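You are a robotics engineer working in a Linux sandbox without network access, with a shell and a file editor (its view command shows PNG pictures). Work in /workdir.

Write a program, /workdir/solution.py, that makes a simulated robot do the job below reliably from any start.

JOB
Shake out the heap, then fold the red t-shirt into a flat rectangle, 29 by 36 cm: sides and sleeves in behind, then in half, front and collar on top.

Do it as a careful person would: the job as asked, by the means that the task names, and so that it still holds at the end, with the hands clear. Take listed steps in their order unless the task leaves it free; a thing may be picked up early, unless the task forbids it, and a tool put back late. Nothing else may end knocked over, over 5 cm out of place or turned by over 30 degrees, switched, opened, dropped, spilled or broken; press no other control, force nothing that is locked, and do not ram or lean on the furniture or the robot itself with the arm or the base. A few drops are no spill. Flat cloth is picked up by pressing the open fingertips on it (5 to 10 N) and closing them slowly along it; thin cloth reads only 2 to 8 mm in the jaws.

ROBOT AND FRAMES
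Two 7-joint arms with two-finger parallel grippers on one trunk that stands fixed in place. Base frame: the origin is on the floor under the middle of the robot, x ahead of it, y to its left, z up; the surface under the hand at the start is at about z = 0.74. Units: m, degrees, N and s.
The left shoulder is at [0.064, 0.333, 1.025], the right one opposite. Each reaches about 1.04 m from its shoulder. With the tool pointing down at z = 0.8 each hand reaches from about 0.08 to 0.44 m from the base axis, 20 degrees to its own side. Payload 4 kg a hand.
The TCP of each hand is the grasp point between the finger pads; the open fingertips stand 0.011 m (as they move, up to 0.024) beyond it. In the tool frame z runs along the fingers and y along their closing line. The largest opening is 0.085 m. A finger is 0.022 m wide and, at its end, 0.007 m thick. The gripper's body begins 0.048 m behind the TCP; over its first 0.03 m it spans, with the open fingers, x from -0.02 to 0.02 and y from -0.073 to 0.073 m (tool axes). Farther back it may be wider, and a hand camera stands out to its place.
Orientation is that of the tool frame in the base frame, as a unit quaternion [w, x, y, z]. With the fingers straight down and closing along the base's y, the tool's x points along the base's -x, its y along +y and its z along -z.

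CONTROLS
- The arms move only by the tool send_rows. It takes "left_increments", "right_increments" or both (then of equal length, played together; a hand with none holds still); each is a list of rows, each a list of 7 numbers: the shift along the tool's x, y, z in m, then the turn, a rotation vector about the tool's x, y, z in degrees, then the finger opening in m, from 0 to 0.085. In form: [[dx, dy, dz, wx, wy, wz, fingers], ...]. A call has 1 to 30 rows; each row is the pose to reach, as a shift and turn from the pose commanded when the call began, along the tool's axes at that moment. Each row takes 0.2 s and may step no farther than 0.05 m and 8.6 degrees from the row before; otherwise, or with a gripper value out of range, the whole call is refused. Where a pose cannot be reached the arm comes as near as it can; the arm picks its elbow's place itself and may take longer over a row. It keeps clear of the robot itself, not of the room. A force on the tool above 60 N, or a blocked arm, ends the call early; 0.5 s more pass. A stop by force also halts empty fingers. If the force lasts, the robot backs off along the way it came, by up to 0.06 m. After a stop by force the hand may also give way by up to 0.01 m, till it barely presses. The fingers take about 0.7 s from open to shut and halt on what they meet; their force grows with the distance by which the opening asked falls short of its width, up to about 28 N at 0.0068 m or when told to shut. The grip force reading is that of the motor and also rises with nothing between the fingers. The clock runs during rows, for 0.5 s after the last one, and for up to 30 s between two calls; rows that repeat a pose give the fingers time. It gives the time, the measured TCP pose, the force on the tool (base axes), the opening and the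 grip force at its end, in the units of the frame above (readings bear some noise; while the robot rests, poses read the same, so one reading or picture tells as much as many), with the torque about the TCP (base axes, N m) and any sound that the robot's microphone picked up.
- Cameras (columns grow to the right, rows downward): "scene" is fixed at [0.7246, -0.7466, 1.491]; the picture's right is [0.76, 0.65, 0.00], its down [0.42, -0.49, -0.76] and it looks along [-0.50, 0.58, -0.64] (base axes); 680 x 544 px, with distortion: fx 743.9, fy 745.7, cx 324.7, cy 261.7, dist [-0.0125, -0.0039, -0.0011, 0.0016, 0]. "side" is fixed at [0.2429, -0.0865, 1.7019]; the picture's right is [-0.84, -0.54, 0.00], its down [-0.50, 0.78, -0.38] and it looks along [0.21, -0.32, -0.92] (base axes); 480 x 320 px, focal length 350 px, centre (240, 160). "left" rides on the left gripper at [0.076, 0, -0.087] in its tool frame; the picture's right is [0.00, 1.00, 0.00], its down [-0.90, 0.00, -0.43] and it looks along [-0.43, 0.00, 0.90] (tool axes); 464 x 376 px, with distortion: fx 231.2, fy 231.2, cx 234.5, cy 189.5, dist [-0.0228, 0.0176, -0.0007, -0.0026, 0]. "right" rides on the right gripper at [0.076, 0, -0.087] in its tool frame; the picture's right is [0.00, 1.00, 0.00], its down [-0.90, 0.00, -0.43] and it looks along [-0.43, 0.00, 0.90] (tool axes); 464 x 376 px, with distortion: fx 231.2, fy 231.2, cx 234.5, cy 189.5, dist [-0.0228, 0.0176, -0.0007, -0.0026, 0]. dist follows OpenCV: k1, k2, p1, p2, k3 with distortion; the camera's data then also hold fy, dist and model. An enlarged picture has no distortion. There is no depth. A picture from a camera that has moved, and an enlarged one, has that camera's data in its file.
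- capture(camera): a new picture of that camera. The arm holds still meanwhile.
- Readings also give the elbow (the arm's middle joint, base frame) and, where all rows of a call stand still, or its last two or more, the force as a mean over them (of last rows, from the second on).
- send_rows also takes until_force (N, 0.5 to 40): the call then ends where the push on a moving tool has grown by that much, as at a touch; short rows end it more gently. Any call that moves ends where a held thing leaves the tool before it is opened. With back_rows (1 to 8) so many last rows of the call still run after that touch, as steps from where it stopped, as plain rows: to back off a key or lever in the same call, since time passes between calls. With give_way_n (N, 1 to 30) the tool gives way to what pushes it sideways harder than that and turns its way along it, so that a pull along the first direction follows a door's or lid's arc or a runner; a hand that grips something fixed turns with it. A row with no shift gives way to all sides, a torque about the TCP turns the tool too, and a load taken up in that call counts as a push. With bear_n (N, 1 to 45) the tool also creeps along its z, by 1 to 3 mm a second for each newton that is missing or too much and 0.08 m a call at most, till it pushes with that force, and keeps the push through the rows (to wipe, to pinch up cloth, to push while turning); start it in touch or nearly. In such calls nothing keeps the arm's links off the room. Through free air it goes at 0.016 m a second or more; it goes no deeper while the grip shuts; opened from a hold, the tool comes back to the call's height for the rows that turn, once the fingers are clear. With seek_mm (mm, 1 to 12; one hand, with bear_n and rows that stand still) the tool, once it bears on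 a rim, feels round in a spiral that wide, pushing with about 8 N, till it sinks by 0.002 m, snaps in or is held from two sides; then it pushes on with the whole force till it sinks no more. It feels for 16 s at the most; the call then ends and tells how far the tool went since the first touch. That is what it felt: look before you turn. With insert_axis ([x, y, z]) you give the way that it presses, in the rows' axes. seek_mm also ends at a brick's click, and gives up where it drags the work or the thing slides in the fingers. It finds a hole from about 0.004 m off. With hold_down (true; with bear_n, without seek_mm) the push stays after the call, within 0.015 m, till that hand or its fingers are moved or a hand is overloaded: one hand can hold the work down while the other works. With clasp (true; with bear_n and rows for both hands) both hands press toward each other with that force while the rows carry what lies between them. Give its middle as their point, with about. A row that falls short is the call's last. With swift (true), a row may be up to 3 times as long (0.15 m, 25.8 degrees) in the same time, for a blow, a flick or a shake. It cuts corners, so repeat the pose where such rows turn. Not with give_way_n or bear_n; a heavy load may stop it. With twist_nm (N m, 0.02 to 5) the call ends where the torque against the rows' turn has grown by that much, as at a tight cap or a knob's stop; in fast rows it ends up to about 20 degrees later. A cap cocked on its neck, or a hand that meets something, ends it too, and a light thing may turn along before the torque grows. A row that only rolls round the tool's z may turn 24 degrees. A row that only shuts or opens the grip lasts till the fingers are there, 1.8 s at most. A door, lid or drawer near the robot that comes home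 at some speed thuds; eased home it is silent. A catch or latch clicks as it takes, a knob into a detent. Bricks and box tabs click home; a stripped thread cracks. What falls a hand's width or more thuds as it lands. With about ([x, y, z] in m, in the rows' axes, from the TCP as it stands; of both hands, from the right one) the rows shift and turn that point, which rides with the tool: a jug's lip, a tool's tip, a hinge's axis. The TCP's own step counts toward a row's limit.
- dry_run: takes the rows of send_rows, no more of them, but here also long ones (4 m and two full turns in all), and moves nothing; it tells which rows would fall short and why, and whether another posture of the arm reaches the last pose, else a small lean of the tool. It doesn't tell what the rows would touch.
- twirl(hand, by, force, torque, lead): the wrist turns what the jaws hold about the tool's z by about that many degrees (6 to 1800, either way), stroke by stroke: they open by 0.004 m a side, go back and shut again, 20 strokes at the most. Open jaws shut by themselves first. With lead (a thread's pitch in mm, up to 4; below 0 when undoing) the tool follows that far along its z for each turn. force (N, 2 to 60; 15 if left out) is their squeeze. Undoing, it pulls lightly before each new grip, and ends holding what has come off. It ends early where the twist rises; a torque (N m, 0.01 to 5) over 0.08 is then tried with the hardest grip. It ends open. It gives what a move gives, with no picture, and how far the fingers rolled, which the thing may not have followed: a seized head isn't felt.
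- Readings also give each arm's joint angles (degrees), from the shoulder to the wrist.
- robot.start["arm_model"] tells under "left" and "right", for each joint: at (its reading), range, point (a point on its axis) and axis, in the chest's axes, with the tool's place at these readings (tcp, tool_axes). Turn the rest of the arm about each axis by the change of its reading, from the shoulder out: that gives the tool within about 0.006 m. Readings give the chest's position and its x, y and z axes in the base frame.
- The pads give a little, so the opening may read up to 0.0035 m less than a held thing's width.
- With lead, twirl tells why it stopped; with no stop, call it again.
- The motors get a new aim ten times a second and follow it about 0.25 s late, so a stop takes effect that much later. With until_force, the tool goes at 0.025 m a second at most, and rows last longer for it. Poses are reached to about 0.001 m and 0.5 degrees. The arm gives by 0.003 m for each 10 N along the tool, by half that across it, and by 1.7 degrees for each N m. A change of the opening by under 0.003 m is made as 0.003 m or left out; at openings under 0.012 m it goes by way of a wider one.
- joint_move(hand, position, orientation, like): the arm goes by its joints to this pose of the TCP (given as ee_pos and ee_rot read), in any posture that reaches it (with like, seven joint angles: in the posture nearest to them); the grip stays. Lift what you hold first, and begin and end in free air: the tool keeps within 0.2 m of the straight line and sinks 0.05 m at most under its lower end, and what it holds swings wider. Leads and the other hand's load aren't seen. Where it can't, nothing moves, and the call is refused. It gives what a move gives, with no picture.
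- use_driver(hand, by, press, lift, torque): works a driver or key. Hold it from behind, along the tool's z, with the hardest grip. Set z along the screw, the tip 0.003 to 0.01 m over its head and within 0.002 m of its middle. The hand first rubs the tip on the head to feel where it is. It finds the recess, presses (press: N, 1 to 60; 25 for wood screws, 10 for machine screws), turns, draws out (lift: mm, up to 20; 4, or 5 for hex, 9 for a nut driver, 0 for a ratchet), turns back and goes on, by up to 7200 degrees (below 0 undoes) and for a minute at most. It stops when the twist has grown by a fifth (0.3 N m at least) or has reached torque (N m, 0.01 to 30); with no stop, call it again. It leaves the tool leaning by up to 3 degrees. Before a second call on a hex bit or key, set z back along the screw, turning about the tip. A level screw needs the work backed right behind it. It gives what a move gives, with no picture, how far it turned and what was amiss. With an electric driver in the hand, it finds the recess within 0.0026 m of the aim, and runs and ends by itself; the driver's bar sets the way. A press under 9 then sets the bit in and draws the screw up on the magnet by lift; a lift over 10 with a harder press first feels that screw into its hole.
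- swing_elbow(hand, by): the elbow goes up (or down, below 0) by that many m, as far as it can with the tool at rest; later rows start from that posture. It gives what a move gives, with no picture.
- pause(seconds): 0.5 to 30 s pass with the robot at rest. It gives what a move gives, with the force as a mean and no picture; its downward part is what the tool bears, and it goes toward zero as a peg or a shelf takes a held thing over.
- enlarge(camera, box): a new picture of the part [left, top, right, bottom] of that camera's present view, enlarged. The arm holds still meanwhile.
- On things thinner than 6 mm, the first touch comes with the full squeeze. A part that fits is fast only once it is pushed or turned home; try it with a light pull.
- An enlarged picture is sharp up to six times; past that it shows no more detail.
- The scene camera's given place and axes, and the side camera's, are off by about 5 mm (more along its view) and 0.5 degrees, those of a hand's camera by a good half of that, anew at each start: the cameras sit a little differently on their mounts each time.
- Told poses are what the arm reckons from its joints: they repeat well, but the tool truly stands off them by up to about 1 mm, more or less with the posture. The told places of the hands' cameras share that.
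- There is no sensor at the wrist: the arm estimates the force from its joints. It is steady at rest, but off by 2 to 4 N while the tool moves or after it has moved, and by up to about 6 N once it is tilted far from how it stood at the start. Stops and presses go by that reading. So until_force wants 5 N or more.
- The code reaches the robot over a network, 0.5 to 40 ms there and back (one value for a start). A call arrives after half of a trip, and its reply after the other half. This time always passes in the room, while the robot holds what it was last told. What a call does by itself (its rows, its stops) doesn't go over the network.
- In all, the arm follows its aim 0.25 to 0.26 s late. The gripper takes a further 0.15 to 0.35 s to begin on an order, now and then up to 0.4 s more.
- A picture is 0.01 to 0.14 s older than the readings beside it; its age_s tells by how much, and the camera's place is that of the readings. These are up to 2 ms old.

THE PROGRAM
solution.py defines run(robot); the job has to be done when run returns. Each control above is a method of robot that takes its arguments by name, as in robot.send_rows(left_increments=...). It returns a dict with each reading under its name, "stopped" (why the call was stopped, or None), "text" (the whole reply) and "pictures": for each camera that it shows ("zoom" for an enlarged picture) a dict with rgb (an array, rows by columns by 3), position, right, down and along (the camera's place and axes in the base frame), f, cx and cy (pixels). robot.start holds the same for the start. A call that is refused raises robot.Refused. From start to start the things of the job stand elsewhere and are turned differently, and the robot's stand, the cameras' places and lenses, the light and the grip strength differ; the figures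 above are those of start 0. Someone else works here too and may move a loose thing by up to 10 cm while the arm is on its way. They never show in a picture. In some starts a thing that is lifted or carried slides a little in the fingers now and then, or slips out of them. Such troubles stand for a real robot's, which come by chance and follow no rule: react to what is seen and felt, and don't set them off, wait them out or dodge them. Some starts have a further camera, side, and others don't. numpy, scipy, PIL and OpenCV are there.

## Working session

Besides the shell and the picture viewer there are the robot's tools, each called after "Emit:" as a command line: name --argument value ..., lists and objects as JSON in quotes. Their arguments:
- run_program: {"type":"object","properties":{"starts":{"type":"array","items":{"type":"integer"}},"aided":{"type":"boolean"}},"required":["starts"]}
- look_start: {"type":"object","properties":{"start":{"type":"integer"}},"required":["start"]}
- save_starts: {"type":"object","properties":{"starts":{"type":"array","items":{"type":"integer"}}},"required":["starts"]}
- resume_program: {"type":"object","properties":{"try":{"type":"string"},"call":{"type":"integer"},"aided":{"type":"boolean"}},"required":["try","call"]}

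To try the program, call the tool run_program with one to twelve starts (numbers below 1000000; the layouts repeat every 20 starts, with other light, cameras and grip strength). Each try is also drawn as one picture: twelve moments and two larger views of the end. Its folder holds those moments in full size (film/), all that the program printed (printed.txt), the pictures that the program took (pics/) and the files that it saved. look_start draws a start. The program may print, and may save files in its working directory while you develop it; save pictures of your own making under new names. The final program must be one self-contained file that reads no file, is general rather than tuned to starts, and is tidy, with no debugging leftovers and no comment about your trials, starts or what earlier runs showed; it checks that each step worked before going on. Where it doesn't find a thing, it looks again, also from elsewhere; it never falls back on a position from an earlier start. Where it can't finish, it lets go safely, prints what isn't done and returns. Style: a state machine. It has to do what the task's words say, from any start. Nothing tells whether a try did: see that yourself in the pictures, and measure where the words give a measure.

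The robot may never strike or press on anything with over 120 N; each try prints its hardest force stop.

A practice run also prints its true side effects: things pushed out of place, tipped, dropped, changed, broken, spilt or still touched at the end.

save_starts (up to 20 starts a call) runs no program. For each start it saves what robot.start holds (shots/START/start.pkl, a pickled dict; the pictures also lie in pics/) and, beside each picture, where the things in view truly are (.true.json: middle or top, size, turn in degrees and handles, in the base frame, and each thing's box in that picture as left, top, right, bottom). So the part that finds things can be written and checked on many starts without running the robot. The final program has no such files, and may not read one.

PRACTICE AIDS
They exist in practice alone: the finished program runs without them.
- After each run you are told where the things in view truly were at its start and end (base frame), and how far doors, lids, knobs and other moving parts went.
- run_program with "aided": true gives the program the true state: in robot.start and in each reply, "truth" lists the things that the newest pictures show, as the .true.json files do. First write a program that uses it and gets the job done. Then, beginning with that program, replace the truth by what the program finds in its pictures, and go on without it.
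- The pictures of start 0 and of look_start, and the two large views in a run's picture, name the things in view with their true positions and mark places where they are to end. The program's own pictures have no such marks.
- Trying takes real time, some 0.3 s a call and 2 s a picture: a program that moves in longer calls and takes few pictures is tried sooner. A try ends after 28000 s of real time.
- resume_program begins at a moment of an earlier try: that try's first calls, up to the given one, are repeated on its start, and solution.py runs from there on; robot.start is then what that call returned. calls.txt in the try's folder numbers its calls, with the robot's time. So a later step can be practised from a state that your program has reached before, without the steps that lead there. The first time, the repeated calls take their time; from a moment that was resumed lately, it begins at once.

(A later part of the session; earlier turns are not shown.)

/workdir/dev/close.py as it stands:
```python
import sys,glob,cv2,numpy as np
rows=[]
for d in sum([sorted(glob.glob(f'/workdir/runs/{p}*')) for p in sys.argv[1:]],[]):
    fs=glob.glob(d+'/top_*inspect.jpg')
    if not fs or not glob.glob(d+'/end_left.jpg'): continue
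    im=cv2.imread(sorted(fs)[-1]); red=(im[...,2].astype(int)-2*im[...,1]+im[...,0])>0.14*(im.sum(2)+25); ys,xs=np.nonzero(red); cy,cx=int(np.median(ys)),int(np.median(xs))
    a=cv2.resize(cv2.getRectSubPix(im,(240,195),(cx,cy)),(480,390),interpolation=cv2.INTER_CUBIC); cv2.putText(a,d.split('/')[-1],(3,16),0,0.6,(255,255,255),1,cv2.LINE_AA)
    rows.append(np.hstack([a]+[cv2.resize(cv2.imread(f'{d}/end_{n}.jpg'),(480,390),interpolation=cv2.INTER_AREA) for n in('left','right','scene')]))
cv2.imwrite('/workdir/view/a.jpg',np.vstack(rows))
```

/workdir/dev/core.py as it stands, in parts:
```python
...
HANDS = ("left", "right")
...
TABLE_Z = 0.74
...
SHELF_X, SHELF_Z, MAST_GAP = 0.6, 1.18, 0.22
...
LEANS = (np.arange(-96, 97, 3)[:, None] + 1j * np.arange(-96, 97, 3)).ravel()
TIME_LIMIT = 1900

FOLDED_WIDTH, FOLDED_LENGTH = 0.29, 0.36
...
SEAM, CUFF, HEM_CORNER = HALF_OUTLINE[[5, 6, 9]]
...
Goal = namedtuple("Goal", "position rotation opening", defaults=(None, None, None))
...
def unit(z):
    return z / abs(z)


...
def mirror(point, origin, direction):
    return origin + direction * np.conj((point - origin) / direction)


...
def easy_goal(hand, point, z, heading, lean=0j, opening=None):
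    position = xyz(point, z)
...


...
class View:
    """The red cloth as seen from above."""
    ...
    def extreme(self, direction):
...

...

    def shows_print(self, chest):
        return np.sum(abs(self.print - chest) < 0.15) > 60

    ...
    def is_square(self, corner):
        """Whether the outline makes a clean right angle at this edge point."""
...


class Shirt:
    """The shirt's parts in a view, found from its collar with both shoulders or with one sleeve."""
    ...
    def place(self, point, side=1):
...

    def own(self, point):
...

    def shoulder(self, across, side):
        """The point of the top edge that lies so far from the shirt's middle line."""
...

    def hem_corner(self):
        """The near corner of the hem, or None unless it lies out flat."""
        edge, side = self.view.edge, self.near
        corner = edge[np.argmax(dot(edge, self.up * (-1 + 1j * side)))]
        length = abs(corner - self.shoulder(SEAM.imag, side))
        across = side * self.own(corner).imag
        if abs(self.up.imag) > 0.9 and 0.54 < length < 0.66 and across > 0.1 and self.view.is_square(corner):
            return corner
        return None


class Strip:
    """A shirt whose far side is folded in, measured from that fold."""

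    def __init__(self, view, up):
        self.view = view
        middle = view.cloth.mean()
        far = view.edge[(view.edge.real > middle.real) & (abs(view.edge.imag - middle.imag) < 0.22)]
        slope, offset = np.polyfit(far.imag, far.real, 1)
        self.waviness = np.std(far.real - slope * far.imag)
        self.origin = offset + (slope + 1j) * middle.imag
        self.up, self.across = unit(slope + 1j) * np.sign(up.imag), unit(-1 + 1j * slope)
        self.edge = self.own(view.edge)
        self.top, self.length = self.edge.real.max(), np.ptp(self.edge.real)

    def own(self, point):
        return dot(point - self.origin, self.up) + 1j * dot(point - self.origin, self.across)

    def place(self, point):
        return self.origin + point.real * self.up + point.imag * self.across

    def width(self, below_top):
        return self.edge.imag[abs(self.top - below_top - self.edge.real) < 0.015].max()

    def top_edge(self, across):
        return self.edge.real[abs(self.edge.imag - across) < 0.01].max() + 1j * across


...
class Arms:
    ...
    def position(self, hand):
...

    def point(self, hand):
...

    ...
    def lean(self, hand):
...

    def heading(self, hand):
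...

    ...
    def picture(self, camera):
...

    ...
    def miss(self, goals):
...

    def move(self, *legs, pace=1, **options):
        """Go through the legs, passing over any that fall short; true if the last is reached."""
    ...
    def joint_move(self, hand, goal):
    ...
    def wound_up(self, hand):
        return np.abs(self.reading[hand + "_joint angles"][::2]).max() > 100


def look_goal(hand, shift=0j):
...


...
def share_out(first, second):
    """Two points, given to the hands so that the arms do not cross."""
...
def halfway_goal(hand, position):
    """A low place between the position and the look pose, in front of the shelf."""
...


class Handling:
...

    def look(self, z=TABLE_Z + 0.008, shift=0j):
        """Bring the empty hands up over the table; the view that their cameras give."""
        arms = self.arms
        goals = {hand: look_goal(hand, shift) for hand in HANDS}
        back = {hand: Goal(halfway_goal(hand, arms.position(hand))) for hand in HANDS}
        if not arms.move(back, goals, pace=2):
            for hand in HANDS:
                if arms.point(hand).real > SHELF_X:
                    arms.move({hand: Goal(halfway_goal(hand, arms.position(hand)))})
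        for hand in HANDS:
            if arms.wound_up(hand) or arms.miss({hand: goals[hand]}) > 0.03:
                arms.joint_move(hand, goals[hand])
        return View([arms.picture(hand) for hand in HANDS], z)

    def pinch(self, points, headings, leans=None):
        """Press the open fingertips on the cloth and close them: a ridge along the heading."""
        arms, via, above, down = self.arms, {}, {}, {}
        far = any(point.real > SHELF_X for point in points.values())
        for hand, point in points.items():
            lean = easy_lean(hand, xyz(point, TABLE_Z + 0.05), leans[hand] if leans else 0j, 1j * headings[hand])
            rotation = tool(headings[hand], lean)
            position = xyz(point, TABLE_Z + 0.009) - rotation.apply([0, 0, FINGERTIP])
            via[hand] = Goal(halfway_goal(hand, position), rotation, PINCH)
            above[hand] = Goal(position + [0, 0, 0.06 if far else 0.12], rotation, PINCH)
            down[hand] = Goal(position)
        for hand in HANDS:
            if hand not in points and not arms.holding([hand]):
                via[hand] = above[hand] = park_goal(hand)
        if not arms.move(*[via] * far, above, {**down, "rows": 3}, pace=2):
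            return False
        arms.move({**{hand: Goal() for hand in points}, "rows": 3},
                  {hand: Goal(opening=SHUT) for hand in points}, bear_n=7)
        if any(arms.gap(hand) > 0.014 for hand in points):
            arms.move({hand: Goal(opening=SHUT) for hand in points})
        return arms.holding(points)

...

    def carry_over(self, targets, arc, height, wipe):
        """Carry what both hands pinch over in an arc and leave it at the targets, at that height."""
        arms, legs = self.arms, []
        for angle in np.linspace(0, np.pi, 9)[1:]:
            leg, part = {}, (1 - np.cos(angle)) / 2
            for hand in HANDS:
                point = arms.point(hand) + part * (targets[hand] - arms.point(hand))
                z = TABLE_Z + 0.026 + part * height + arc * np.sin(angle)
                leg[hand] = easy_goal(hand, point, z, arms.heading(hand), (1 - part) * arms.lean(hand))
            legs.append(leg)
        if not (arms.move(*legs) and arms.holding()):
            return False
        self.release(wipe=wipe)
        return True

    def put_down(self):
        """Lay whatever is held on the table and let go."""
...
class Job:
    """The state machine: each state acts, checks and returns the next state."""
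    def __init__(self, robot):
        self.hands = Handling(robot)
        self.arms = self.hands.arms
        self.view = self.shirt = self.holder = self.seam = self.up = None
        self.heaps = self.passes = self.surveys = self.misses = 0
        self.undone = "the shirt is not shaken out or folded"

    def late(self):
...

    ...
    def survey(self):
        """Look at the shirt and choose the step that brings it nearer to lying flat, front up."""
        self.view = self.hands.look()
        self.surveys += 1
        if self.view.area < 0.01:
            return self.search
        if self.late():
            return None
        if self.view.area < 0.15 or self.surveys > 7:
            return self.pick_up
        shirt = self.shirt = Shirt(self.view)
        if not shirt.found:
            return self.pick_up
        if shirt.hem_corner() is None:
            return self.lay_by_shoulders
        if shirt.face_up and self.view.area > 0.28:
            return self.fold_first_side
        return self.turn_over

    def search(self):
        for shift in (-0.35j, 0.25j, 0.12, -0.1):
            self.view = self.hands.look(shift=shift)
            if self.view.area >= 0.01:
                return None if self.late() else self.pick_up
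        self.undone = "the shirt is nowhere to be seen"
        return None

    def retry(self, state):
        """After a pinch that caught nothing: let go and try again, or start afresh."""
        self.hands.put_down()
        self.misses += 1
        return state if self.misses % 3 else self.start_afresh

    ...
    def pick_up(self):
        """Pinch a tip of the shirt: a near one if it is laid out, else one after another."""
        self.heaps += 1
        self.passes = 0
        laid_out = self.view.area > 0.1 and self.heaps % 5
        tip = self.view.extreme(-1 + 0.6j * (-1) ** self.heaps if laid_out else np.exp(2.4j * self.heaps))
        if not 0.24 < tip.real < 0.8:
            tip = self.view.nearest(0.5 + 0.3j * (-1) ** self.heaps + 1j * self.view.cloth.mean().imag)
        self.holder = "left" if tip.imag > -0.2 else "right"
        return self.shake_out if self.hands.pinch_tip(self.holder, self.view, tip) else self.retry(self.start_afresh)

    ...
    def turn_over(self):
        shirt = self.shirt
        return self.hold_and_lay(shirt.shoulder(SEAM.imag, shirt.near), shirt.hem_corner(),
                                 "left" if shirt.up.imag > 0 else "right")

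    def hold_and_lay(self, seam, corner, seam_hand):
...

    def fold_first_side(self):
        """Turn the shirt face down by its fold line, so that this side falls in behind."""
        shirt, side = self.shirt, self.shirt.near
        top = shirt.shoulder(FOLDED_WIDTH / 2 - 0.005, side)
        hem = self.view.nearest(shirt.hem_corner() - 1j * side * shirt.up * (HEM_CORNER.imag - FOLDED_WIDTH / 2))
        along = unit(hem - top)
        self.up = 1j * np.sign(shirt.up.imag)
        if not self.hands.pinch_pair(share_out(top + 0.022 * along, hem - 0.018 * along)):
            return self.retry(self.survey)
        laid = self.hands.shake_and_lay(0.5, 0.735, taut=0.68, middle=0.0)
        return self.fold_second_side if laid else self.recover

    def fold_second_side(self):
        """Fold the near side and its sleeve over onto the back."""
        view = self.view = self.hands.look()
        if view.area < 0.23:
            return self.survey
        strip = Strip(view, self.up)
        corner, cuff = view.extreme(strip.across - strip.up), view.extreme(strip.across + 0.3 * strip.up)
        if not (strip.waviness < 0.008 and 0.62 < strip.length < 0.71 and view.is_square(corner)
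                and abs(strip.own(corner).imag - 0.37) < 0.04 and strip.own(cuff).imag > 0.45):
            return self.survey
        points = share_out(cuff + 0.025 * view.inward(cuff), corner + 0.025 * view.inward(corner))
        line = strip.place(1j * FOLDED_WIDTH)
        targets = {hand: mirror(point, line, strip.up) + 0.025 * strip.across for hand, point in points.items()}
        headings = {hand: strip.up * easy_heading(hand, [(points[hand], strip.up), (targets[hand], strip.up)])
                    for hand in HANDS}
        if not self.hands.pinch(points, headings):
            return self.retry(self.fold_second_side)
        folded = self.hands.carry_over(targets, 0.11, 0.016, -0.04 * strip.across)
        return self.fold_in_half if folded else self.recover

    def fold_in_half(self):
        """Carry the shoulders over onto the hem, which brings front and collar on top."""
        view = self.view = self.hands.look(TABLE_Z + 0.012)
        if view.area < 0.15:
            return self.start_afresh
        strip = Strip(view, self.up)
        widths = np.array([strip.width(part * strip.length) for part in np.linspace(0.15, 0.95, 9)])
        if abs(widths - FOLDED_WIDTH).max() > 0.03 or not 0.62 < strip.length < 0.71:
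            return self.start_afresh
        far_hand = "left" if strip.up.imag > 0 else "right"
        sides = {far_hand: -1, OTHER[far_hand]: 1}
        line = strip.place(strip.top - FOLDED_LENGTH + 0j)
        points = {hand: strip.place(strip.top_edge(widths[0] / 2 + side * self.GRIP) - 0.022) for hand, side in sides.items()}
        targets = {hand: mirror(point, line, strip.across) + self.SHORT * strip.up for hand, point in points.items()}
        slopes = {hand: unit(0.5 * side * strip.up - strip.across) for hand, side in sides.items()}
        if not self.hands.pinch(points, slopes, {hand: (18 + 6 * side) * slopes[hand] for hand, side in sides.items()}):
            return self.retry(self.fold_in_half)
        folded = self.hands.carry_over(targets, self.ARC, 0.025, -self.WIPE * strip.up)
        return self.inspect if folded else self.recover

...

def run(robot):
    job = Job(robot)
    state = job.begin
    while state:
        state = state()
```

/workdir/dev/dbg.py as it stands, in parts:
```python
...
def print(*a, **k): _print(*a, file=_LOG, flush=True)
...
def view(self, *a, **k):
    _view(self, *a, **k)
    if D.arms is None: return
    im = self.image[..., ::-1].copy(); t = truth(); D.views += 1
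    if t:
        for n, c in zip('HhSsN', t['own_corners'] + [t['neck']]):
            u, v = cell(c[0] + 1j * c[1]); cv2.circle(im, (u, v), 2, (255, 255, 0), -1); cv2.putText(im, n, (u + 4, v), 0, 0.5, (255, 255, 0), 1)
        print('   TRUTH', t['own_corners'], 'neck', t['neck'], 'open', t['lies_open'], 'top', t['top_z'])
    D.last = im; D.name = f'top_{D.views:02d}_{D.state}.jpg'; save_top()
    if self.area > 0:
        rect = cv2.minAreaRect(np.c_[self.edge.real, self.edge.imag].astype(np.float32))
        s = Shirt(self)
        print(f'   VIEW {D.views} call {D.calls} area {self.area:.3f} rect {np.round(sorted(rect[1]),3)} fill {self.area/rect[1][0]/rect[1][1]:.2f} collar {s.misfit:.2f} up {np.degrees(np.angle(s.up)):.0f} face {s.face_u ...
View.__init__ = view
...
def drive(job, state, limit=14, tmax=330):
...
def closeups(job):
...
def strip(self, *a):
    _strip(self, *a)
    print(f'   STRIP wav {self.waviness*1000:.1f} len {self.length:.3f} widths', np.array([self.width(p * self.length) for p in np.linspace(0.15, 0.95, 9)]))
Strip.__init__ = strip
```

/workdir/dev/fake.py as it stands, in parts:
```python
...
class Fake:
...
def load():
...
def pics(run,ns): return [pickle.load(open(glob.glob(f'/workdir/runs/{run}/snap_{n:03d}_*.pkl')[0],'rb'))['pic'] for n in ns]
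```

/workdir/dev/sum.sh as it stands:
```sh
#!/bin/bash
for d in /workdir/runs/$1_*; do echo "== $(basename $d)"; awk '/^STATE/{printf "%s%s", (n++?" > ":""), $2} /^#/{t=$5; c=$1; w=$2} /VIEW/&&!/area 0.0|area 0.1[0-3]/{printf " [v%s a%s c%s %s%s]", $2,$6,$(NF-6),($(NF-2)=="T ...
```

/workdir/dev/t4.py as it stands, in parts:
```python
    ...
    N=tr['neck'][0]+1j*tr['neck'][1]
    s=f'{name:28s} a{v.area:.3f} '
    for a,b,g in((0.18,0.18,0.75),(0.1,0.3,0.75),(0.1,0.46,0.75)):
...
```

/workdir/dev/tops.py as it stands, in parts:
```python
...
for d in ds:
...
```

```bash
cd /workdir && python3 - <<'EOF'
s=open('dev/core.py').read()
def rep(a,b,n=1):
    global s
    assert s.count(a)>=1,(a,s.count(a))
    s=s.replace(a,b) if n==0 else s.replace(a,b,n)
def between(a,b,new):
    global s
    i=s.index(a); j=s.index(b,i) if b else len(s); s=s[:i]+new+s[j:]
rep('TIME_LIMIT = 1900','TIME_LIMIT = 1800')
rep('return np.abs(self.reading[hand + "_joint angles"][::2]).max() > 100','return (np.abs(self.reading[hand + "_joint angles"][::2]) > [100, 60, 100, 100]).any()')
between('    def carry_over(','        if not (arms.move(*legs)','''    def carry_over(self, targets, arch, height, wipe):
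        """Carry what both hands pinch to the targets and leave it there, raised by height.

        Each hand's way is arched by the share arch of its length.
        """
        arms, legs = self.arms, []
        for angle in np.linspace(0, np.pi, 9)[1:]:
            leg, part = {}, (1 - np.cos(angle)) / 2
            for hand in HANDS:
                way = targets[hand] - arms.point(hand)
                z = TABLE_Z + 0.026 + part * height + arch * abs(way) * np.sin(angle)
                leg[hand] = easy_goal(hand, arms.point(hand) + part * way, z, arms.heading(hand),
                                      (1 - part) * arms.lean(hand))
            legs.append(leg)
''')
between('    def hem_corner(self):','class Strip','''    def seam(self):
        return self.shoulder(SEAM.imag, self.near)

    def hem_corner(self):
        return self.view.extreme(self.up * (-1 + 1j * self.near))

    def lies_across(self):
        """Whether the shirt lies spread across the table, one whole side towards the robot."""
        return (self.view.area > 0.235 and abs(self.up.imag) > 0.9
                and 0.5 < abs(self.hem_corner() - self.seam()) < 0.68)

    def ready_to_fold(self):
        corner = self.hem_corner()
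        return (self.face_up and self.view.area > 0.28 and self.view.is_square(corner)
                and abs(corner - self.seam()) > 0.54 and self.near * self.own(corner).imag > 0.1)


''')
rep('''    def shows_print(self''','''    def rectangle(self):
        """The short and the long side of the smallest rectangle round the cloth."""
        return sorted(cv2.minAreaRect(np.c_[self.edge.real, self.edge.imag].astype(np.float32))[1])

    def shows_print(self''')
between('''        if self.late():
            return None
        if self.view.area < 0.15 or''','    def retry','''        if self.view.area < 0.15 or self.surveys > 7:
            return self.pick_up
        shirt = self.shirt = Shirt(self.view)
        if not shirt.found:
            return self.pick_up
        if not shirt.lies_across():
            return self.lay_by_shoulders
        return self.fold_first_side if shirt.ready_to_fold() else self.turn_over

    def search(self):
        for shift in (-0.35j, 0.25j, 0.12, -0.1):
            self.view = self.hands.look(shift=shift)
            if self.view.area >= 0.01:
                return self.pick_up
        self.report = "Not done: the shirt is nowhere to be seen, so it is not folded."
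        return self.give_up

''')
rep('self.undone = "the shirt is not shaken out or folded"','self.report = "Not done: the shirt could not be spread and folded."')
rep('''        self.heaps += 1
        self.passes = 0
''','''        if self.late():
            return self.give_up
        self.heaps += 1
        self.passes = 0
''')
rep('''        return self.hold_and_lay(shirt.shoulder(SEAM.imag, shirt.near), shirt.hem_corner(),
                                 "left" if shirt.up.imag > 0 else "right")''','''        return self.hold_and_lay(shirt.seam(), shirt.hem_corner(), "left" if shirt.up.imag > 0 else "right")''')
rep('shirt.shoulder(FOLDED_WIDTH / 2 - 0.005, side)','shirt.shoulder(FOLDED_WIDTH / 2 + 0.005, side)')
between('        if not (strip.waviness < 0.008','        points = share_out(cuff','''        if not (strip.is_straight() and abs(strip.widths()[4:-1] - 0.37).max() < 0.03
                and abs(strip.own(corner).imag - 0.37) < 0.04 and strip.own(cuff).imag > 0.45):
            return self.survey
''')
rep('carry_over(targets, 0.11, 0.016,','carry_over(targets, 0.36, 0.016,')
between('    def width(self, below_top)','    def top_edge(self','''    def is_straight(self):
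        return self.waviness < 0.008 and 0.62 < self.length < 0.72

    def widths(self):
        """The width at nine places, from the shoulders down to the hem."""
        stations = self.top - np.linspace(0.15, 0.95, 9) * self.length
        return np.array([self.edge.imag[abs(self.edge.real - station) < 0.015].max() for station in stations])

''')
between('        widths = np.array([strip.width(','def run(','''        widths = strip.widths()
        if not (strip.is_straight() and abs(widths[:4] - FOLDED_WIDTH).max() < 0.028
                and 0.24 < widths.min() and widths.max() < FOLDED_WIDTH + 0.028):
            return self.start_afresh
        sides = dict(zip(HANDS, (-1, 1) if strip.up.imag > 0 else (1, -1)))
        points = {hand: strip.place(strip.top_edge(widths[0] / 2 + 0.118 * side) - 0.022)
                  for hand, side in sides.items()}
        line = strip.place(strip.top - FOLDED_LENGTH + 0j)
        targets = {hand: mirror(point, line, strip.across) + 0.033 * strip.up for hand, point in points.items()}
        slopes = {hand: unit(0.5 * side * strip.up - strip.across) for hand, side in sides.items()}
        if not self.hands.pinch(points, slopes, {hand: (18 + 6 * side) * slopes[hand] for hand, side in sides.items()}):
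            return self.retry(self.fold_in_half)
        return self.inspect if self.hands.carry_over(targets, 0.2, 0.025, -0.06 * strip.up) else self.recover

    def inspect(self):
        """Measure the folded shirt; begin again unless it is a full rectangle of the right size, front up."""
        view = self.view = self.hands.look(TABLE_Z + 0.02)
        if view.area < 0.05:
            return self.start_afresh
        width, length = view.rectangle()
        if (max(abs(width - FOLDED_WIDTH), abs(length - FOLDED_LENGTH)) > 0.022
                or view.area < 0.87 * width * length or not view.shows_print(view.cloth.mean())):
            return self.start_afresh
        self.report = f"The shirt is shaken out and folded to {100 * width:.1f} by {100 * length:.1f} cm."
        return None

    def give_up(self):
        self.hands.put_down()
        self.hands.withdraw()
        return None


''')
between('def run(',None,'''def run(robot):
    job = Job(robot)
    state, refusals = job.begin, 0
    while state and refusals < 8:
        try:
            state = state()
        except robot.Refused:
            refusals += 1
            state = job.recover if refusals < 6 else job.give_up
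    print(job.report)
''')
between('    def look(self, z=','    def pinch(self','''    def withdraw(self, shift=0j):
        """Bring the empty hands up over the table, their cameras looking down on it."""
        arms = self.arms
        goals = {hand: look_goal(hand, shift) for hand in HANDS}
        back = {hand: Goal(halfway_goal(hand, arms.position(hand))) for hand in HANDS}
        if not arms.move(back, goals, pace=2):
            for hand in HANDS:
                if arms.point(hand).real > SHELF_X:
                    arms.move({hand: Goal(halfway_goal(hand, arms.position(hand)))})
        for hand in HANDS:
            if arms.wound_up(hand) or arms.miss({hand: goals[hand]}) > 0.03:
                arms.joint_move(hand, goals[hand])

    def look(self, z=TABLE_Z + 0.008, shift=0j):
        self.withdraw(shift)
        return View([self.arms.picture(hand) for hand in HANDS], z)

''')
open('dev/core.py','w').write(s)
d=open('dev/dbg.py').read()
d=d.replace("hem {s.hem_corner() is not None}","hem {s.lies_across()}").replace("np.array([self.width(p * self.length) for p in np.linspace(0.15, 0.95, 9)])","self.widths()")
open('dev/dbg.py','w').write(d)
EOF
cat > dev/x1.py <<'EOF'
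def run(robot):
    job = Job(robot)
    drive(job, job.begin, 80, 480); print(job.report); closeups(job)
EOF
sed -i 's/im=cv2.imread(sorted(fs)\[-1\]); red=.*; ys/im=cv2.imread(sorted(fs)[-1]); f=im.astype(int); red=(f[...,2]-2*f[...,1]+f[...,0])>0.14*(f.sum(2)+25); ys/' dev/close.py
cat dev/core.py dev/dbg.py dev/x1.py > solution.py; cat > dev/t5.py <<'EOF'
import sys; sys.path.insert(0,'/workdir/dev')
from fake import *
m=load()
r=Fake(pics('014_start23',range(1,17)))
j=m.Job(r); m.drive(j,j.begin,15,400); print(j.report)
EOF
cd /tmp/w; python3 /workdir/dev/t5.py | grep -v '^#' | cut -c1-150 | tail -22; cd /workdir; python3 - <<'EOF'
import sys; sys.path.insert(0,'dev')
import pickle, t3
from core import *
V=t3.load(['010','012','014'])
for name,v,tr in V:
    if v.area>0.225 and 'side' not in name.replace('second_side',''):
        s=Shirt(v); print(name,f'a{v.area:.3f}',int(s.found),int(s.lies_across()),int(s.ready_to_fold()),round(abs(s.hem_corner()-s.seam()),2),end=' | ')
EOF
```

```text
STATE shake_out
   VIEW 2 call 11 area 0.082 rect [0.206 0.588] fill 0.68 collar 1.01 up -40 face False hem False
STATE shake_out
   VIEW 3 call 19 area 0.102 rect [0.213 0.745] fill 0.64 collar 1.07 up -170 face False hem False
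STATE lay_by_tips
STATE survey
   VIEW 4 call 32 area 0.153 rect [0.332 0.783] fill 0.59 collar 0.71 up -137 face False hem False
STATE lay_by_shoulders
STATE lay_by_side
   VIEW 5 call 43 area 0.224 rect [0.46  0.597] fill 0.81 collar 1.04 up 80 face True hem False
STATE survey
   VIEW 6 call 56 area 0.304 rect [0.636 0.668] fill 0.71 collar 0.60 up 112 face True hem True
STATE fold_first_side
STATE fold_second_side
   VIEW 7 call 69 area 0.267 rect [0.507 0.696] fill 0.76 collar 0.40 up 87 face False hem True
   STRIP wav 1.8 len 0.694 widths [0.443 0.499 0.454 0.373 0.378 0.381 0.383 0.384 0.383]
STATE fold_in_half
   VIEW 8 call 77 area 0.183 rect [0.285 0.688] fill 0.93 collar 1.31 up -2 face False hem False
   STRIP wav 1.2 len 0.687 widths [0.274 0.272 0.271 0.27  0.271 0.275 0.278 0.276 0.265]
STATE inspect
   VIEW 9 call 85 area 0.100 rect [0.298 0.366] fill 0.92 collar 1.05 up -94 face True hem False
The shirt is shaken out and folded to 29.8 by 36.6 cm.
010_11 12 survey a0.259 0 0 0 0.32 | 010_6 15 survey a0.310 1 1 1 0.61 | 010_7 9 survey a0.285 1 1 0 0.61 | 010_7 11 survey a0.297 1 1 1 0.62 | 010_7 13 fold_second_side a0.258 1 1 0 0.61 | 010_8 9 survey a0.288 1 1 0 0.56 | 010_9 12 survey a0.253 0 0 0 0.23 | 012_12 9 survey a0.272 0 0 0 0.17 | 012_12 16 survey a0.265 0 0 0 0.57 | 012_13 9 survey a0.283 0 1 0 0.5 | 012_13 16 survey a0.280 0 0 0 0.43 | 012_14 12 survey a0.285 1 1 1 0.6 | 012_14 14 fold_second_side a0.256 1 1 0 0.61 | 012_16 15 survey a0.260 0 0 0 0.21 | 012_17 12 survey a0.309 1 1 1 0.58 | 012_17 14 fold_second_side a0.255 1 1 0 0.6 | 012_18 15 survey a0.278 0 1 0 0.52 | 014_20 9 survey a0.320 1 1 1 0.63 | 014_20 11 fold_second_side a0.261 1 1 0 0.62 | 014_21 9 survey a0.302 1 1 1 0.61 | 014_21 11 fold_second_side a0.263 1 1 0 0.6 | 014_21 13 survey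 a0.262 1 1 0 0.6 | 014_21 15 survey a0.259 1 1 0 0.6 | 014_21 17 survey a0.255 1 1 0 0.58 | 014_21 19 survey a0.253 1 0 0 0.49 | 014_22 9 survey a0.306 1 1 1 0.61 | 014_22 11 fold_second_side a0.263 1 1 0 0.53 | 014_22 13 survey a0.263 1 1 0 0.52 | 014_23 9 survey a0.304 1 1 1 0.55 | 014_23 11 fold_second_side a0.267 1 1 0 0.61 | 014_24 13 survey a0.262 1 1 0 0.52 | 014_25 13 survey a0.301 1 1 1 0.59 | 014_25 15 fold_second_side a0.261 1 1 0 0.62 | 
```

Emit:
run_program --starts '[26,27,28,29,30,31,35,36]'

```text
start 26: the program ran to its end; ended at 252 s after 95 calls; force stops 0; side effects: none; picture: runs/015_start26/film.png
truly, at the start (base frame, m): red work t-shirt middle [0.445, -0.15, 0.782], its own corners (two of the hem, then the upper outer ends) [[0.333, -0.159, 0.743], [0.462, -0.127, 0.741], [0.352, -0.273, 0.741], [0.373, -0.088, 0.741]], the middle of its top edge [0.571, -0.181, 0.743], 13% lying open
truly, at the end (base frame, m): red work t-shirt middle [0.61, -0.218, 0.751], its own corners (two of the hem, then the upper outer ends) [[0.662, -0.326, 0.749], [0.529, -0.32, 0.751], [0.645, -0.272, 0.745], [0.57, -0.307, 0.75]], the middle of its top edge [0.598, -0.345, 0.758], 28% lying open

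start 27: the program ran to its end; ended at 497 s after 191 calls; force stops 0; side effects: none; picture: runs/015_start27/film.png
truly, at the start (base frame, m): red work t-shirt middle [0.445, -0.15, 0.782], its own corners (two of the hem, then the upper outer ends) [[0.333, -0.159, 0.743], [0.462, -0.127, 0.741], [0.352, -0.273, 0.741], [0.373, -0.088, 0.741]], the middle of its top edge [0.571, -0.181, 0.743], 13% lying open
truly, at the end (base frame, m): red work t-shirt middle [0.662, -0.102, 0.746], its own corners (two of the hem, then the upper outer ends) [[0.847, 0.267, 0.754], [0.436, 0.24, 0.742], [0.346, -0.285, 0.742], [0.745, -0.278, 0.752]], the middle of its top edge [0.691, -0.308, 0.742], 79% lying open

start 28: the program ran to its end; ended at 498 s after 190 calls; force stops 0; side effects: none; picture: runs/015_start28/film.png
truly, at the start (base frame, m): red work t-shirt middle [0.445, -0.15, 0.782], its own corners (two of the hem, then the upper outer ends) [[0.333, -0.159, 0.743], [0.462, -0.127, 0.741], [0.352, -0.273, 0.741], [0.373, -0.088, 0.741]], the middle of its top edge [0.571, -0.181, 0.743], 13% lying open
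truly, at the end (base frame, m): red work t-shirt middle [0.704, -0.013, 0.753], its own corners (two of the hem, then the upper outer ends) [[0.762, -0.392, 0.747], [0.484, -0.074, 0.753], [0.76, 0.392, 0.757], [0.669, -0.238, 0.775]], the middle of its top edge [0.644, 0.058, 0.742], 34% lying open

start 29: the program ran to its end; ended at 462 s after 184 calls; force stops 0; side effects: none; picture: runs/015_start29/film.png
truly, at the start (base frame, m): red work t-shirt middle [0.445, -0.15, 0.782], its own corners (two of the hem, then the upper outer ends) [[0.333, -0.159, 0.743], [0.462, -0.127, 0.741], [0.352, -0.273, 0.741], [0.373, -0.088, 0.741]], the middle of its top edge [0.571, -0.181, 0.743], 13% lying open
truly, at the end (base frame, m): red work t-shirt middle [0.603, -0.186, 0.752], its own corners (two of the hem, then the upper outer ends) [[0.703, -0.311, 0.747], [0.51, -0.303, 0.748], [0.583, -0.203, 0.748], [0.569, -0.241, 0.764]], the middle of its top edge [0.594, -0.381, 0.742], 31% lying open

start 30: the program ran to its end; ended at 487 s after 187 calls; force stops 0; side effects: none; picture: runs/015_start30/film.png
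truly, at the start (base frame, m): red work t-shirt middle [0.465, -0.19, 0.782], its own corners (two of the hem, then the upper outer ends) [[0.577, -0.181, 0.743], [0.448, -0.213, 0.741], [0.558, -0.066, 0.741], [0.537, -0.252, 0.741]], the middle of its top edge [0.34, -0.159, 0.743], 13% lying open
truly, at the end (base frame, m): red work t-shirt middle [0.632, 0.105, 0.747], its own corners (two of the hem, then the upper outer ends) [[0.339, 0.382, 0.752], [0.293, -0.039, 0.742], [0.715, -0.17, 0.753], [0.793, 0.32, 0.751]], the middle of its top edge [0.773, 0.05, 0.761], 79% lying open

start 31: the program ran to its end; ended at 484 s after 175 calls; force stops 0; side effects: none; picture: runs/015_start31/film.png
truly, at the start (base frame, m): red work t-shirt middle [0.465, -0.19, 0.782], its own corners (two of the hem, then the upper outer ends) [[0.577, -0.181, 0.743], [0.448, -0.213, 0.741], [0.558, -0.066, 0.741], [0.537, -0.252, 0.741]], the middle of its top edge [0.34, -0.159, 0.743], 13% lying open
truly, at the end (base frame, m): red work t-shirt middle [0.643, -0.076, 0.745], its own corners (two of the hem, then the upper outer ends) [[0.845, 0.275, 0.744], [0.428, 0.278, 0.756], [0.303, -0.258, 0.742], [0.774, -0.22, 0.766]], the middle of its top edge [0.669, -0.357, 0.749], 87% lying open

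start 35: the program ran to its end; ended at 487 s after 167 calls; force stops 0; side effects: work shirt is still touched; picture: runs/015_start35/film.png
truly, at the start (base frame, m): red work t-shirt middle [0.456, -0.173, 0.79], its own corners (two of the hem, then the upper outer ends) [[0.547, -0.215, 0.742], [0.515, -0.195, 0.742], [0.55, -0.086, 0.76], [0.538, -0.129, 0.743]], the middle of its top edge [0.399, -0.175, 0.829], 12% lying open
truly, at the end (base frame, m): red work t-shirt middle [0.704, -0.09, 0.757], its own corners (two of the hem, then the upper outer ends) [[0.462, -0.002, 0.748], [0.736, 0.315, 0.755], [0.734, 0.008, 0.746], [0.712, -0.423, 0.741]], the middle of its top edge [0.726, -0.201, 0.751], 41% lying open

start 36: the program ran to its end; ended at 333 s after 136 calls; force stops 0; side effects: none; picture: runs/015_start36/film.png
truly, at the start (base frame, m): red work t-shirt middle [0.465, -0.189, 0.782], its own corners (two of the hem, then the upper outer ends) [[0.577, -0.18, 0.743], [0.448, -0.212, 0.741], [0.558, -0.066, 0.741], [0.537, -0.252, 0.741]], the middle of its top edge [0.34, -0.158, 0.743], 13% lying open; laundry basket middle [0.845, -0.17, 1.405], turned 90.0 degrees
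truly, at the end (base frame, m): red work t-shirt middle [0.58, 0.198, 0.753], its own corners (two of the hem, then the upper outer ends) [[0.485, 0.326, 0.75], [0.695, 0.304, 0.746], [0.529, 0.264, 0.757], [0.556, 0.201, 0.745]], the middle of its top edge [0.6, 0.378, 0.742], 31% lying open
```

```bash
cd /workdir && bash dev/sum.sh 015 && grep -h 'folded to\|Not done' runs/015*/log.txt; grep STRIP runs/015*/log.txt | cut -c6- | sed 's/log.txt: *STRIP//'; python3 dev/tops.py 015 200 'survey|side|half|insp'
```

```text
== 015_start26
begin > sv > pick_up > rope > rope [v3 a0.144 c0.86 ] > tips > sv [v4 a0.212 c0.78 ] > shoulders > side [v5 a0.285 c1.02 F] > sv [v6 a0.294 c0.93 FH] > fold_first_side > fold_second_side [v7 a0.262 c0.57 H] > fold_in_half [v8 a0.187 c1.23 ] > inspect t251.9
== 015_start27
begin > sv > pick_up > rope > rope > tips > sv [v4 a0.215 c0.18 ] > shoulders > side [v5 a0.275 c1.20 F] !SLIP(#52 shake_and_lay/se2 (left) > recover > rope > tips > sv [v7 a0.209 c0.87 ] > shoulders > side [v8 a0.275 c1.05 F] > sv [v9 a0.287 c0.53 FH] > fold_first_side > fold_second_side [v10 a0.267 c0.59 H] > fold_in_half [v11 a0.190 c0.95 ] > inspect > start_afresh > sv > pick_up > rope > rope > rope > tips > sv [v17 a0.211 c0.31 F] > shoulders > side [v18 a0.285 c1.18 ] t497.0
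== 015_start28
begin > sv > pick_up > rope > rope > tips > sv [v4 a0.209 c0.52 ] > shoulders > side [v5 a0.269 c1.10 F] !SLIP(#50 shake_and_lay/se2 (left) > recover > rope > tips > sv [v7 a0.210 c0.39 ] > shoulders > side [v8 a0.275 c1.04 F] > sv [v9 a0.295 c0.95 FH] > fold_first_side > fold_second_side [v10 a0.272 c0.72 H] > sv [v11 a0.272 c0.73 H] > turn_over > sv [v12 a0.288 c0.53 FH] > fold_first_side > fold_second_side [v13 a0.246 c0.61 H] > fold_in_half [v14 a0.184 c1.24 ] > inspect > start_afresh > sv > pick_up > rope > rope > rope > tips t497.7
== 015_start29
begin > sv > pick_up > rope > rope > tips !SLIP(#25 shake_and_lay/se2 (right) > recover > rope > tips > sv [v5 a0.207 c0.54 ] > shoulders > side [v6 a0.269 c1.08 F] > sv [v7 a0.275 c1.08 FH] > pick_up > rope > tips > sv [v9 a0.209 c0.57 ] > shoulders > side [v10 a0.264 c1.11 F] > sv [v11 a0.292 c0.77 FH] > fold_first_side > fold_second_side [v12 a0.277 c0.66 H] > sv [v13 a0.277 c0.67 H] > turn_over > sv [v14 a0.291 c0.60 FH] > fold_first_side > fold_second_side [v15 a0.256 c0.62 H] > fold_in_half [v16 a0.183 c1.18 ] > inspect t462.0
== 015_start30
begin > sv > pick_up > rope > rope > rope > rope > tips > sv [v6 a0.215 c0.34 ] > shoulders > side [v7 a0.265 c0.87 F] > sv [v8 a0.281 c0.84 FH] > fold_first_side > fold_second_side [v9 a0.248 c0.68 H] > fold_in_half [v10 a0.189 c1.05 ] > inspect > start_afresh > sv > pick_up > rope > rope > tips > sv [v15 a0.216 c0.33 F] > shoulders > side [v16 a0.288 c0.96 ] > sv [v17 a0.280 c0.87 FH] > turn_over > sv [v18 a0.285 c0.98 ] > shoulders t486.8
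== 015_start31
begin > sv > pick_up > rope > rope > rope > tips > sv [v5 a0.150 c0.96 F] > pick_up > rope > rope > tips > sv [v8 a0.162 c1.25 ] > pick_up > rope > rope > tips > sv [v11 a0.174 c0.50 ] > shoulders > side [v12 a0.227 c1.20 ] !short(#113 pinch/se12) > sv [v13 a0.284 c1.25 F] > pick_up > rope > tips !short(#143 shake_and_lay/se17) !short(#144 shake_and_lay/se10) !short(#145 shake_and_lay/se10) > sv [v15 a0.182 c0.57 F] > shoulders > side [v16 a0.264 c1.08 ] t484.0
== 015_start35
begin > sv > pick_up > rope > rope > tips > sv > pick_up > rope > rope > rope [v7 a0.140 c0.90 ] > tips > sv [v8 a0.156 c1.30 ] > pick_up > rope > rope > tips > sv [v11 a0.181 c1.34 ] > pick_up > rope > rope > tips > sv > pick_up > rope > rope > rope > tips > sv [v18 a0.141 c1.10 ] > pick_up t487.3
== 015_start36
begin > sv > pick_up > rope > rope !SLIP(#17 shake/se6 (right) > recover > sv > pick_up > rope > rope > tips > sv [v6 a0.196 c0.23 F] > shoulders > side [v7 a0.275 c1.02 ] > sv [v8 a0.241 c0.70 FH] > turn_over > sv [v9 a0.283 c0.96 H] > turn_over > sv [v10 a0.298 c0.65 FH] > fold_first_side > fold_second_side [v11 a0.260 c0.95 H] > fold_in_half [v12 a0.188 c1.15 ] > inspect t333.0
The shirt is shaken out and folded to 30.0 by 35.2 cm.
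Not done: the shirt could not be spread and folded.
Not done: the shirt could not be spread and folded.
The shirt is shaken out and folded to 31.2 by 36.6 cm.
Not done: the shirt could not be spread and folded.
Not done: the shirt could not be spread and folded.
Not done: the shirt could not be spread and folded.
The shirt is shaken out and folded to 31.0 by 35.9 cm.
015_start26/ wav 2.2 len 0.684 widths [0.458 0.5   0.464 0.382 0.38  0.372 0.372 0.371 0.371]
015_start26/ wav 1.9 len 0.674 widths [0.281 0.284 0.285 0.286 0.286 0.286 0.284 0.283 0.276]
015_start27/ wav 2.9 len 0.691 widths [0.451 0.505 0.474 0.384 0.38  0.373 0.38  0.382 0.383]
015_start27/ wav 3.2 len 0.682 widths [0.278 0.28  0.28  0.284 0.298 0.3   0.3   0.297 0.294]
015_start28/ wav 1.9 len 0.698 widths [0.452 0.498 0.455 0.37  0.394 0.425 0.451 0.458 0.31 ]
015_start28/ wav 1.1 len 0.670 widths [0.37  0.438 0.443 0.387 0.365 0.372 0.38  0.389 0.393]
015_start28/ wav 1.2 len 0.666 widths [0.281 0.282 0.281 0.279 0.285 0.288 0.289 0.291 0.285]
015_start29/ wav 0.9 len 0.700 widths [0.454 0.505 0.464 0.385 0.403 0.424 0.44  0.448 0.321]
015_start29/ wav 1.6 len 0.677 widths [0.403 0.475 0.456 0.401 0.374 0.379 0.38  0.386 0.391]
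015_start29/ wav 1.0 len 0.670 widths [0.279 0.28  0.278 0.28  0.284 0.286 0.285 0.283 0.281]
015_start30/ wav 2.7 len 0.678 widths [0.406 0.483 0.469 0.417 0.348 0.351 0.35  0.347 0.342]
015_start30/ wav 2.7 len 0.672 widths [0.279 0.282 0.28  0.28  0.294 0.3   0.308 0.302 0.288]
015_start36/ wav 2.1 len 0.676 widths [0.403 0.455 0.466 0.393 0.384 0.384 0.383 0.384 0.39 ]
015_start36/ wav 1.6 len 0.669 widths [0.286 0.279 0.278 0.283 0.288 0.292 0.292 0.298 0.299]
```

View /workdir/view/a.jpg

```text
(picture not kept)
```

```bash
cd /workdir && for s in 27 28 29; do grep -B4 -A1 'left the tool' runs/015_start$s/log.txt | grep '^#' | sed -E 's/ q\[[-0-9,]*\]//g' | cut -c1-150 | tail -4; echo; done; echo TAUT; grep -h -A1 'shake_and_lay/se2' runs/01[45]*/log.txt | grep '^#.*se2 ' | python3 -c "
import sys,re
for l in sys.stdin:
    m=re.findall(r'\[ *([-0-9.]+) +([-0-9.]+) +([-0-9.]+) *\] F\[([-0-9,]*)\] o([0-9.]+)',l)
    print(f'{float(m[0][1])-float(m[1][1]):.2f}',f'z{float(m[0][2]):.2f}',m[0][3].split(',')[1],m[1][3].split(',')[1],m[0][4],m[1][4],end=' | ')
"; python3 dev/tops.py 015 330 'shake_out' 35
```

```text
#50 shake_and_lay/sw0 2.4s r14 t133.7 |r [ 0.501 -0.272  0.998] F[0,0,0] o4.9
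#51 shake_and_lay/se5 2.2s r22 t135.9 |l [0.47  0.236 1.44 ] F[-2,1,-4] o3.2 |r [ 0.469 -0.275  1.439] F[-2,0,1] o4.9
#52 shake_and_lay/se2 2.9s r27 t138.8 |l [0.47  0.299 1.44 ] F[-1,0,-2] o0.0 |r [ 0.471 -0.338  1.438] F[0,-1,0] o5.2
#53 shake_and_lay/se1 1.5s r15 t140.3 |l [0.468 0.291 1.44 ] F[-1,0,-2] o0.0 |r [ 0.469 -0.332  1.441] F[-2,-2,-1] o5.2

#48 shake_and_lay/sw0 1.1s r8 t133.1 |r [ 0.5   -0.271  0.997] F[-1,-1,-1] o3.6
#49 shake_and_lay/se5 2.5s r22 t135.6 |l [0.469 0.231 1.44 ] F[-5,-1,0] o2.8 |r [ 0.47  -0.271  1.439] F[-1,1,-1] o3.6
#50 shake_and_lay/se2 3.9s r36 t139.5 |l [0.469 0.315 1.44 ] F[-6,-1,2] o0.0 |r [ 0.469 -0.355  1.44 ] F[-1,-1,0] o3.6
#51 shake_and_lay/se1 0.8s r9 t140.3 |l [0.47  0.308 1.44 ] F[-6,0,2] o0.0 |r [ 0.47  -0.348  1.44 ] F[-2,0,0] o3.6

#23 shake_and_lay/sw0 2.7s r20 t67.0 |r [ 0.5   -0.379  0.999] F[-2,1,1] o2.5
#24 shake_and_lay/se4 2.2s r19 t69.2 |l [0.47  0.336 1.339] F[2,0,1] o3.5 |r [ 0.471 -0.375  1.339] F[0,-1,-2] o2.5
#25 shake_and_lay/se2 3.5s r33 t72.7 |l [0.47  0.405 1.339] F[1,2,-1] o3.5 |r [ 0.47  -0.444  1.338] F[2,-1,1] o1.3
#26 shake_and_lay/se1 1.4s r9 t74.1 |l [0.469 0.397 1.341] F[0,2,-2] o3.5 |r [ 0.469 -0.438  1.342] F[2,-2,-1] o0.0

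TAUT
0.82 z1.34 -4 3 3.6 2.8 | 0.60 z1.44 -3 3 3.6 4.1 | 0.78 z1.34 -4 4 3.2 3.2 | 0.78 z1.34 -6 5 3.2 5.6 | 0.60 z1.44 -6 4 2.4 4.4 | 0.64 z1.36 -5 3 4.0 4.0 | 0.81 z1.34 -7 5 2.8 3.6 | 0.82 z1.34 -4 4 4.4 3.6 | 0.64 z1.44 -3 5 3.2 4.0 | 0.68 z1.36 -4 5 3.6 2.8 | 0.78 z1.34 -6 5 3.6 2.9 | 0.64 z1.36 -6 2 4.1 3.6 | 0.85 z1.34 2 -1 2.0 4.8 | 0.79 z1.34 -2 3 5.2 4.0 | 0.57 z1.44 1 2 5.2 5.2 | 0.63 z1.44 -1 2 4.4 3.2 | 0.61 z1.44 -5 2 2.8 2.8 | 0.64 z1.36 -5 2 3.6 4.4 | 0.60 z1.44 -5 3 2.7 3.2 | 0.65 z1.36 -7 2 4.1 3.2 | 0.79 z1.34 -5 4 3.6 3.2 | 0.64 z1.44 0 -1 0.0 5.2 | 0.83 z1.34 -5 3 3.6 3.2 | 0.60 z1.44 -1 1 3.2 3.6 | 0.65 z1.36 -3 0 3.2 4.0 | 0.78 z1.34 -4 1 4.3 3.6 | 0.61 z1.44 -4 4 3.2 5.2 | 0.84 z1.34 -4 5 3.2 2.4 | 0.67 z1.44 -1 -1 0.0 3.6 | 0.82 z1.34 -5 3 4.0 3.6 | 0.67 z1.36 -3 4 3.6 2.8 | 0.64 z1.36 -5 5 4.0 3.6 | 0.81 z1.34 -4 4 4.0 3.6 | 0.85 z1.34 2 -1 3.5 1.3 | 0.79 z1.34 -1 2 2.5 4.5 | 0.61 z1.44 -2 0 2.7 4.0 | 0.80 z1.34 -2 1 2.7 2.0 | 0.64 z1.36 -4 2 3.5 2.7 | 0.61 z1.44 -3 2 3.2 3.5 | 0.64 z1.36 -4 3 4.0 3.2 | 0.83 z1.34 -4 5 3.6 2.9 | 0.59 z1.44 -4 3 4.4 3.6 | 0.64 z1.36 -4 2 3.1 3.1 | 0.58 z1.44 -6 4 3.9 4.7 | 0.81 z1.34 -10 6 3.1 5.1 | 0.79 z1.34 -9 6 2.7 4.1 | 0.59 z1.44 -10 6 4.8 3.1 | 0.77 z1.34 -3 4 3.1 1.9 | 0.76 z1.34 -3 3 2.8 1.9 | 0.57 z1.44 3 6 6.4 4.0 | 0.60 z1.44 0 9 2.8 5.6 | 0.63 z1.44 1 6 3.6 3.6 | 0.63 z1.36 2 6 3.6 3.2 | 
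```

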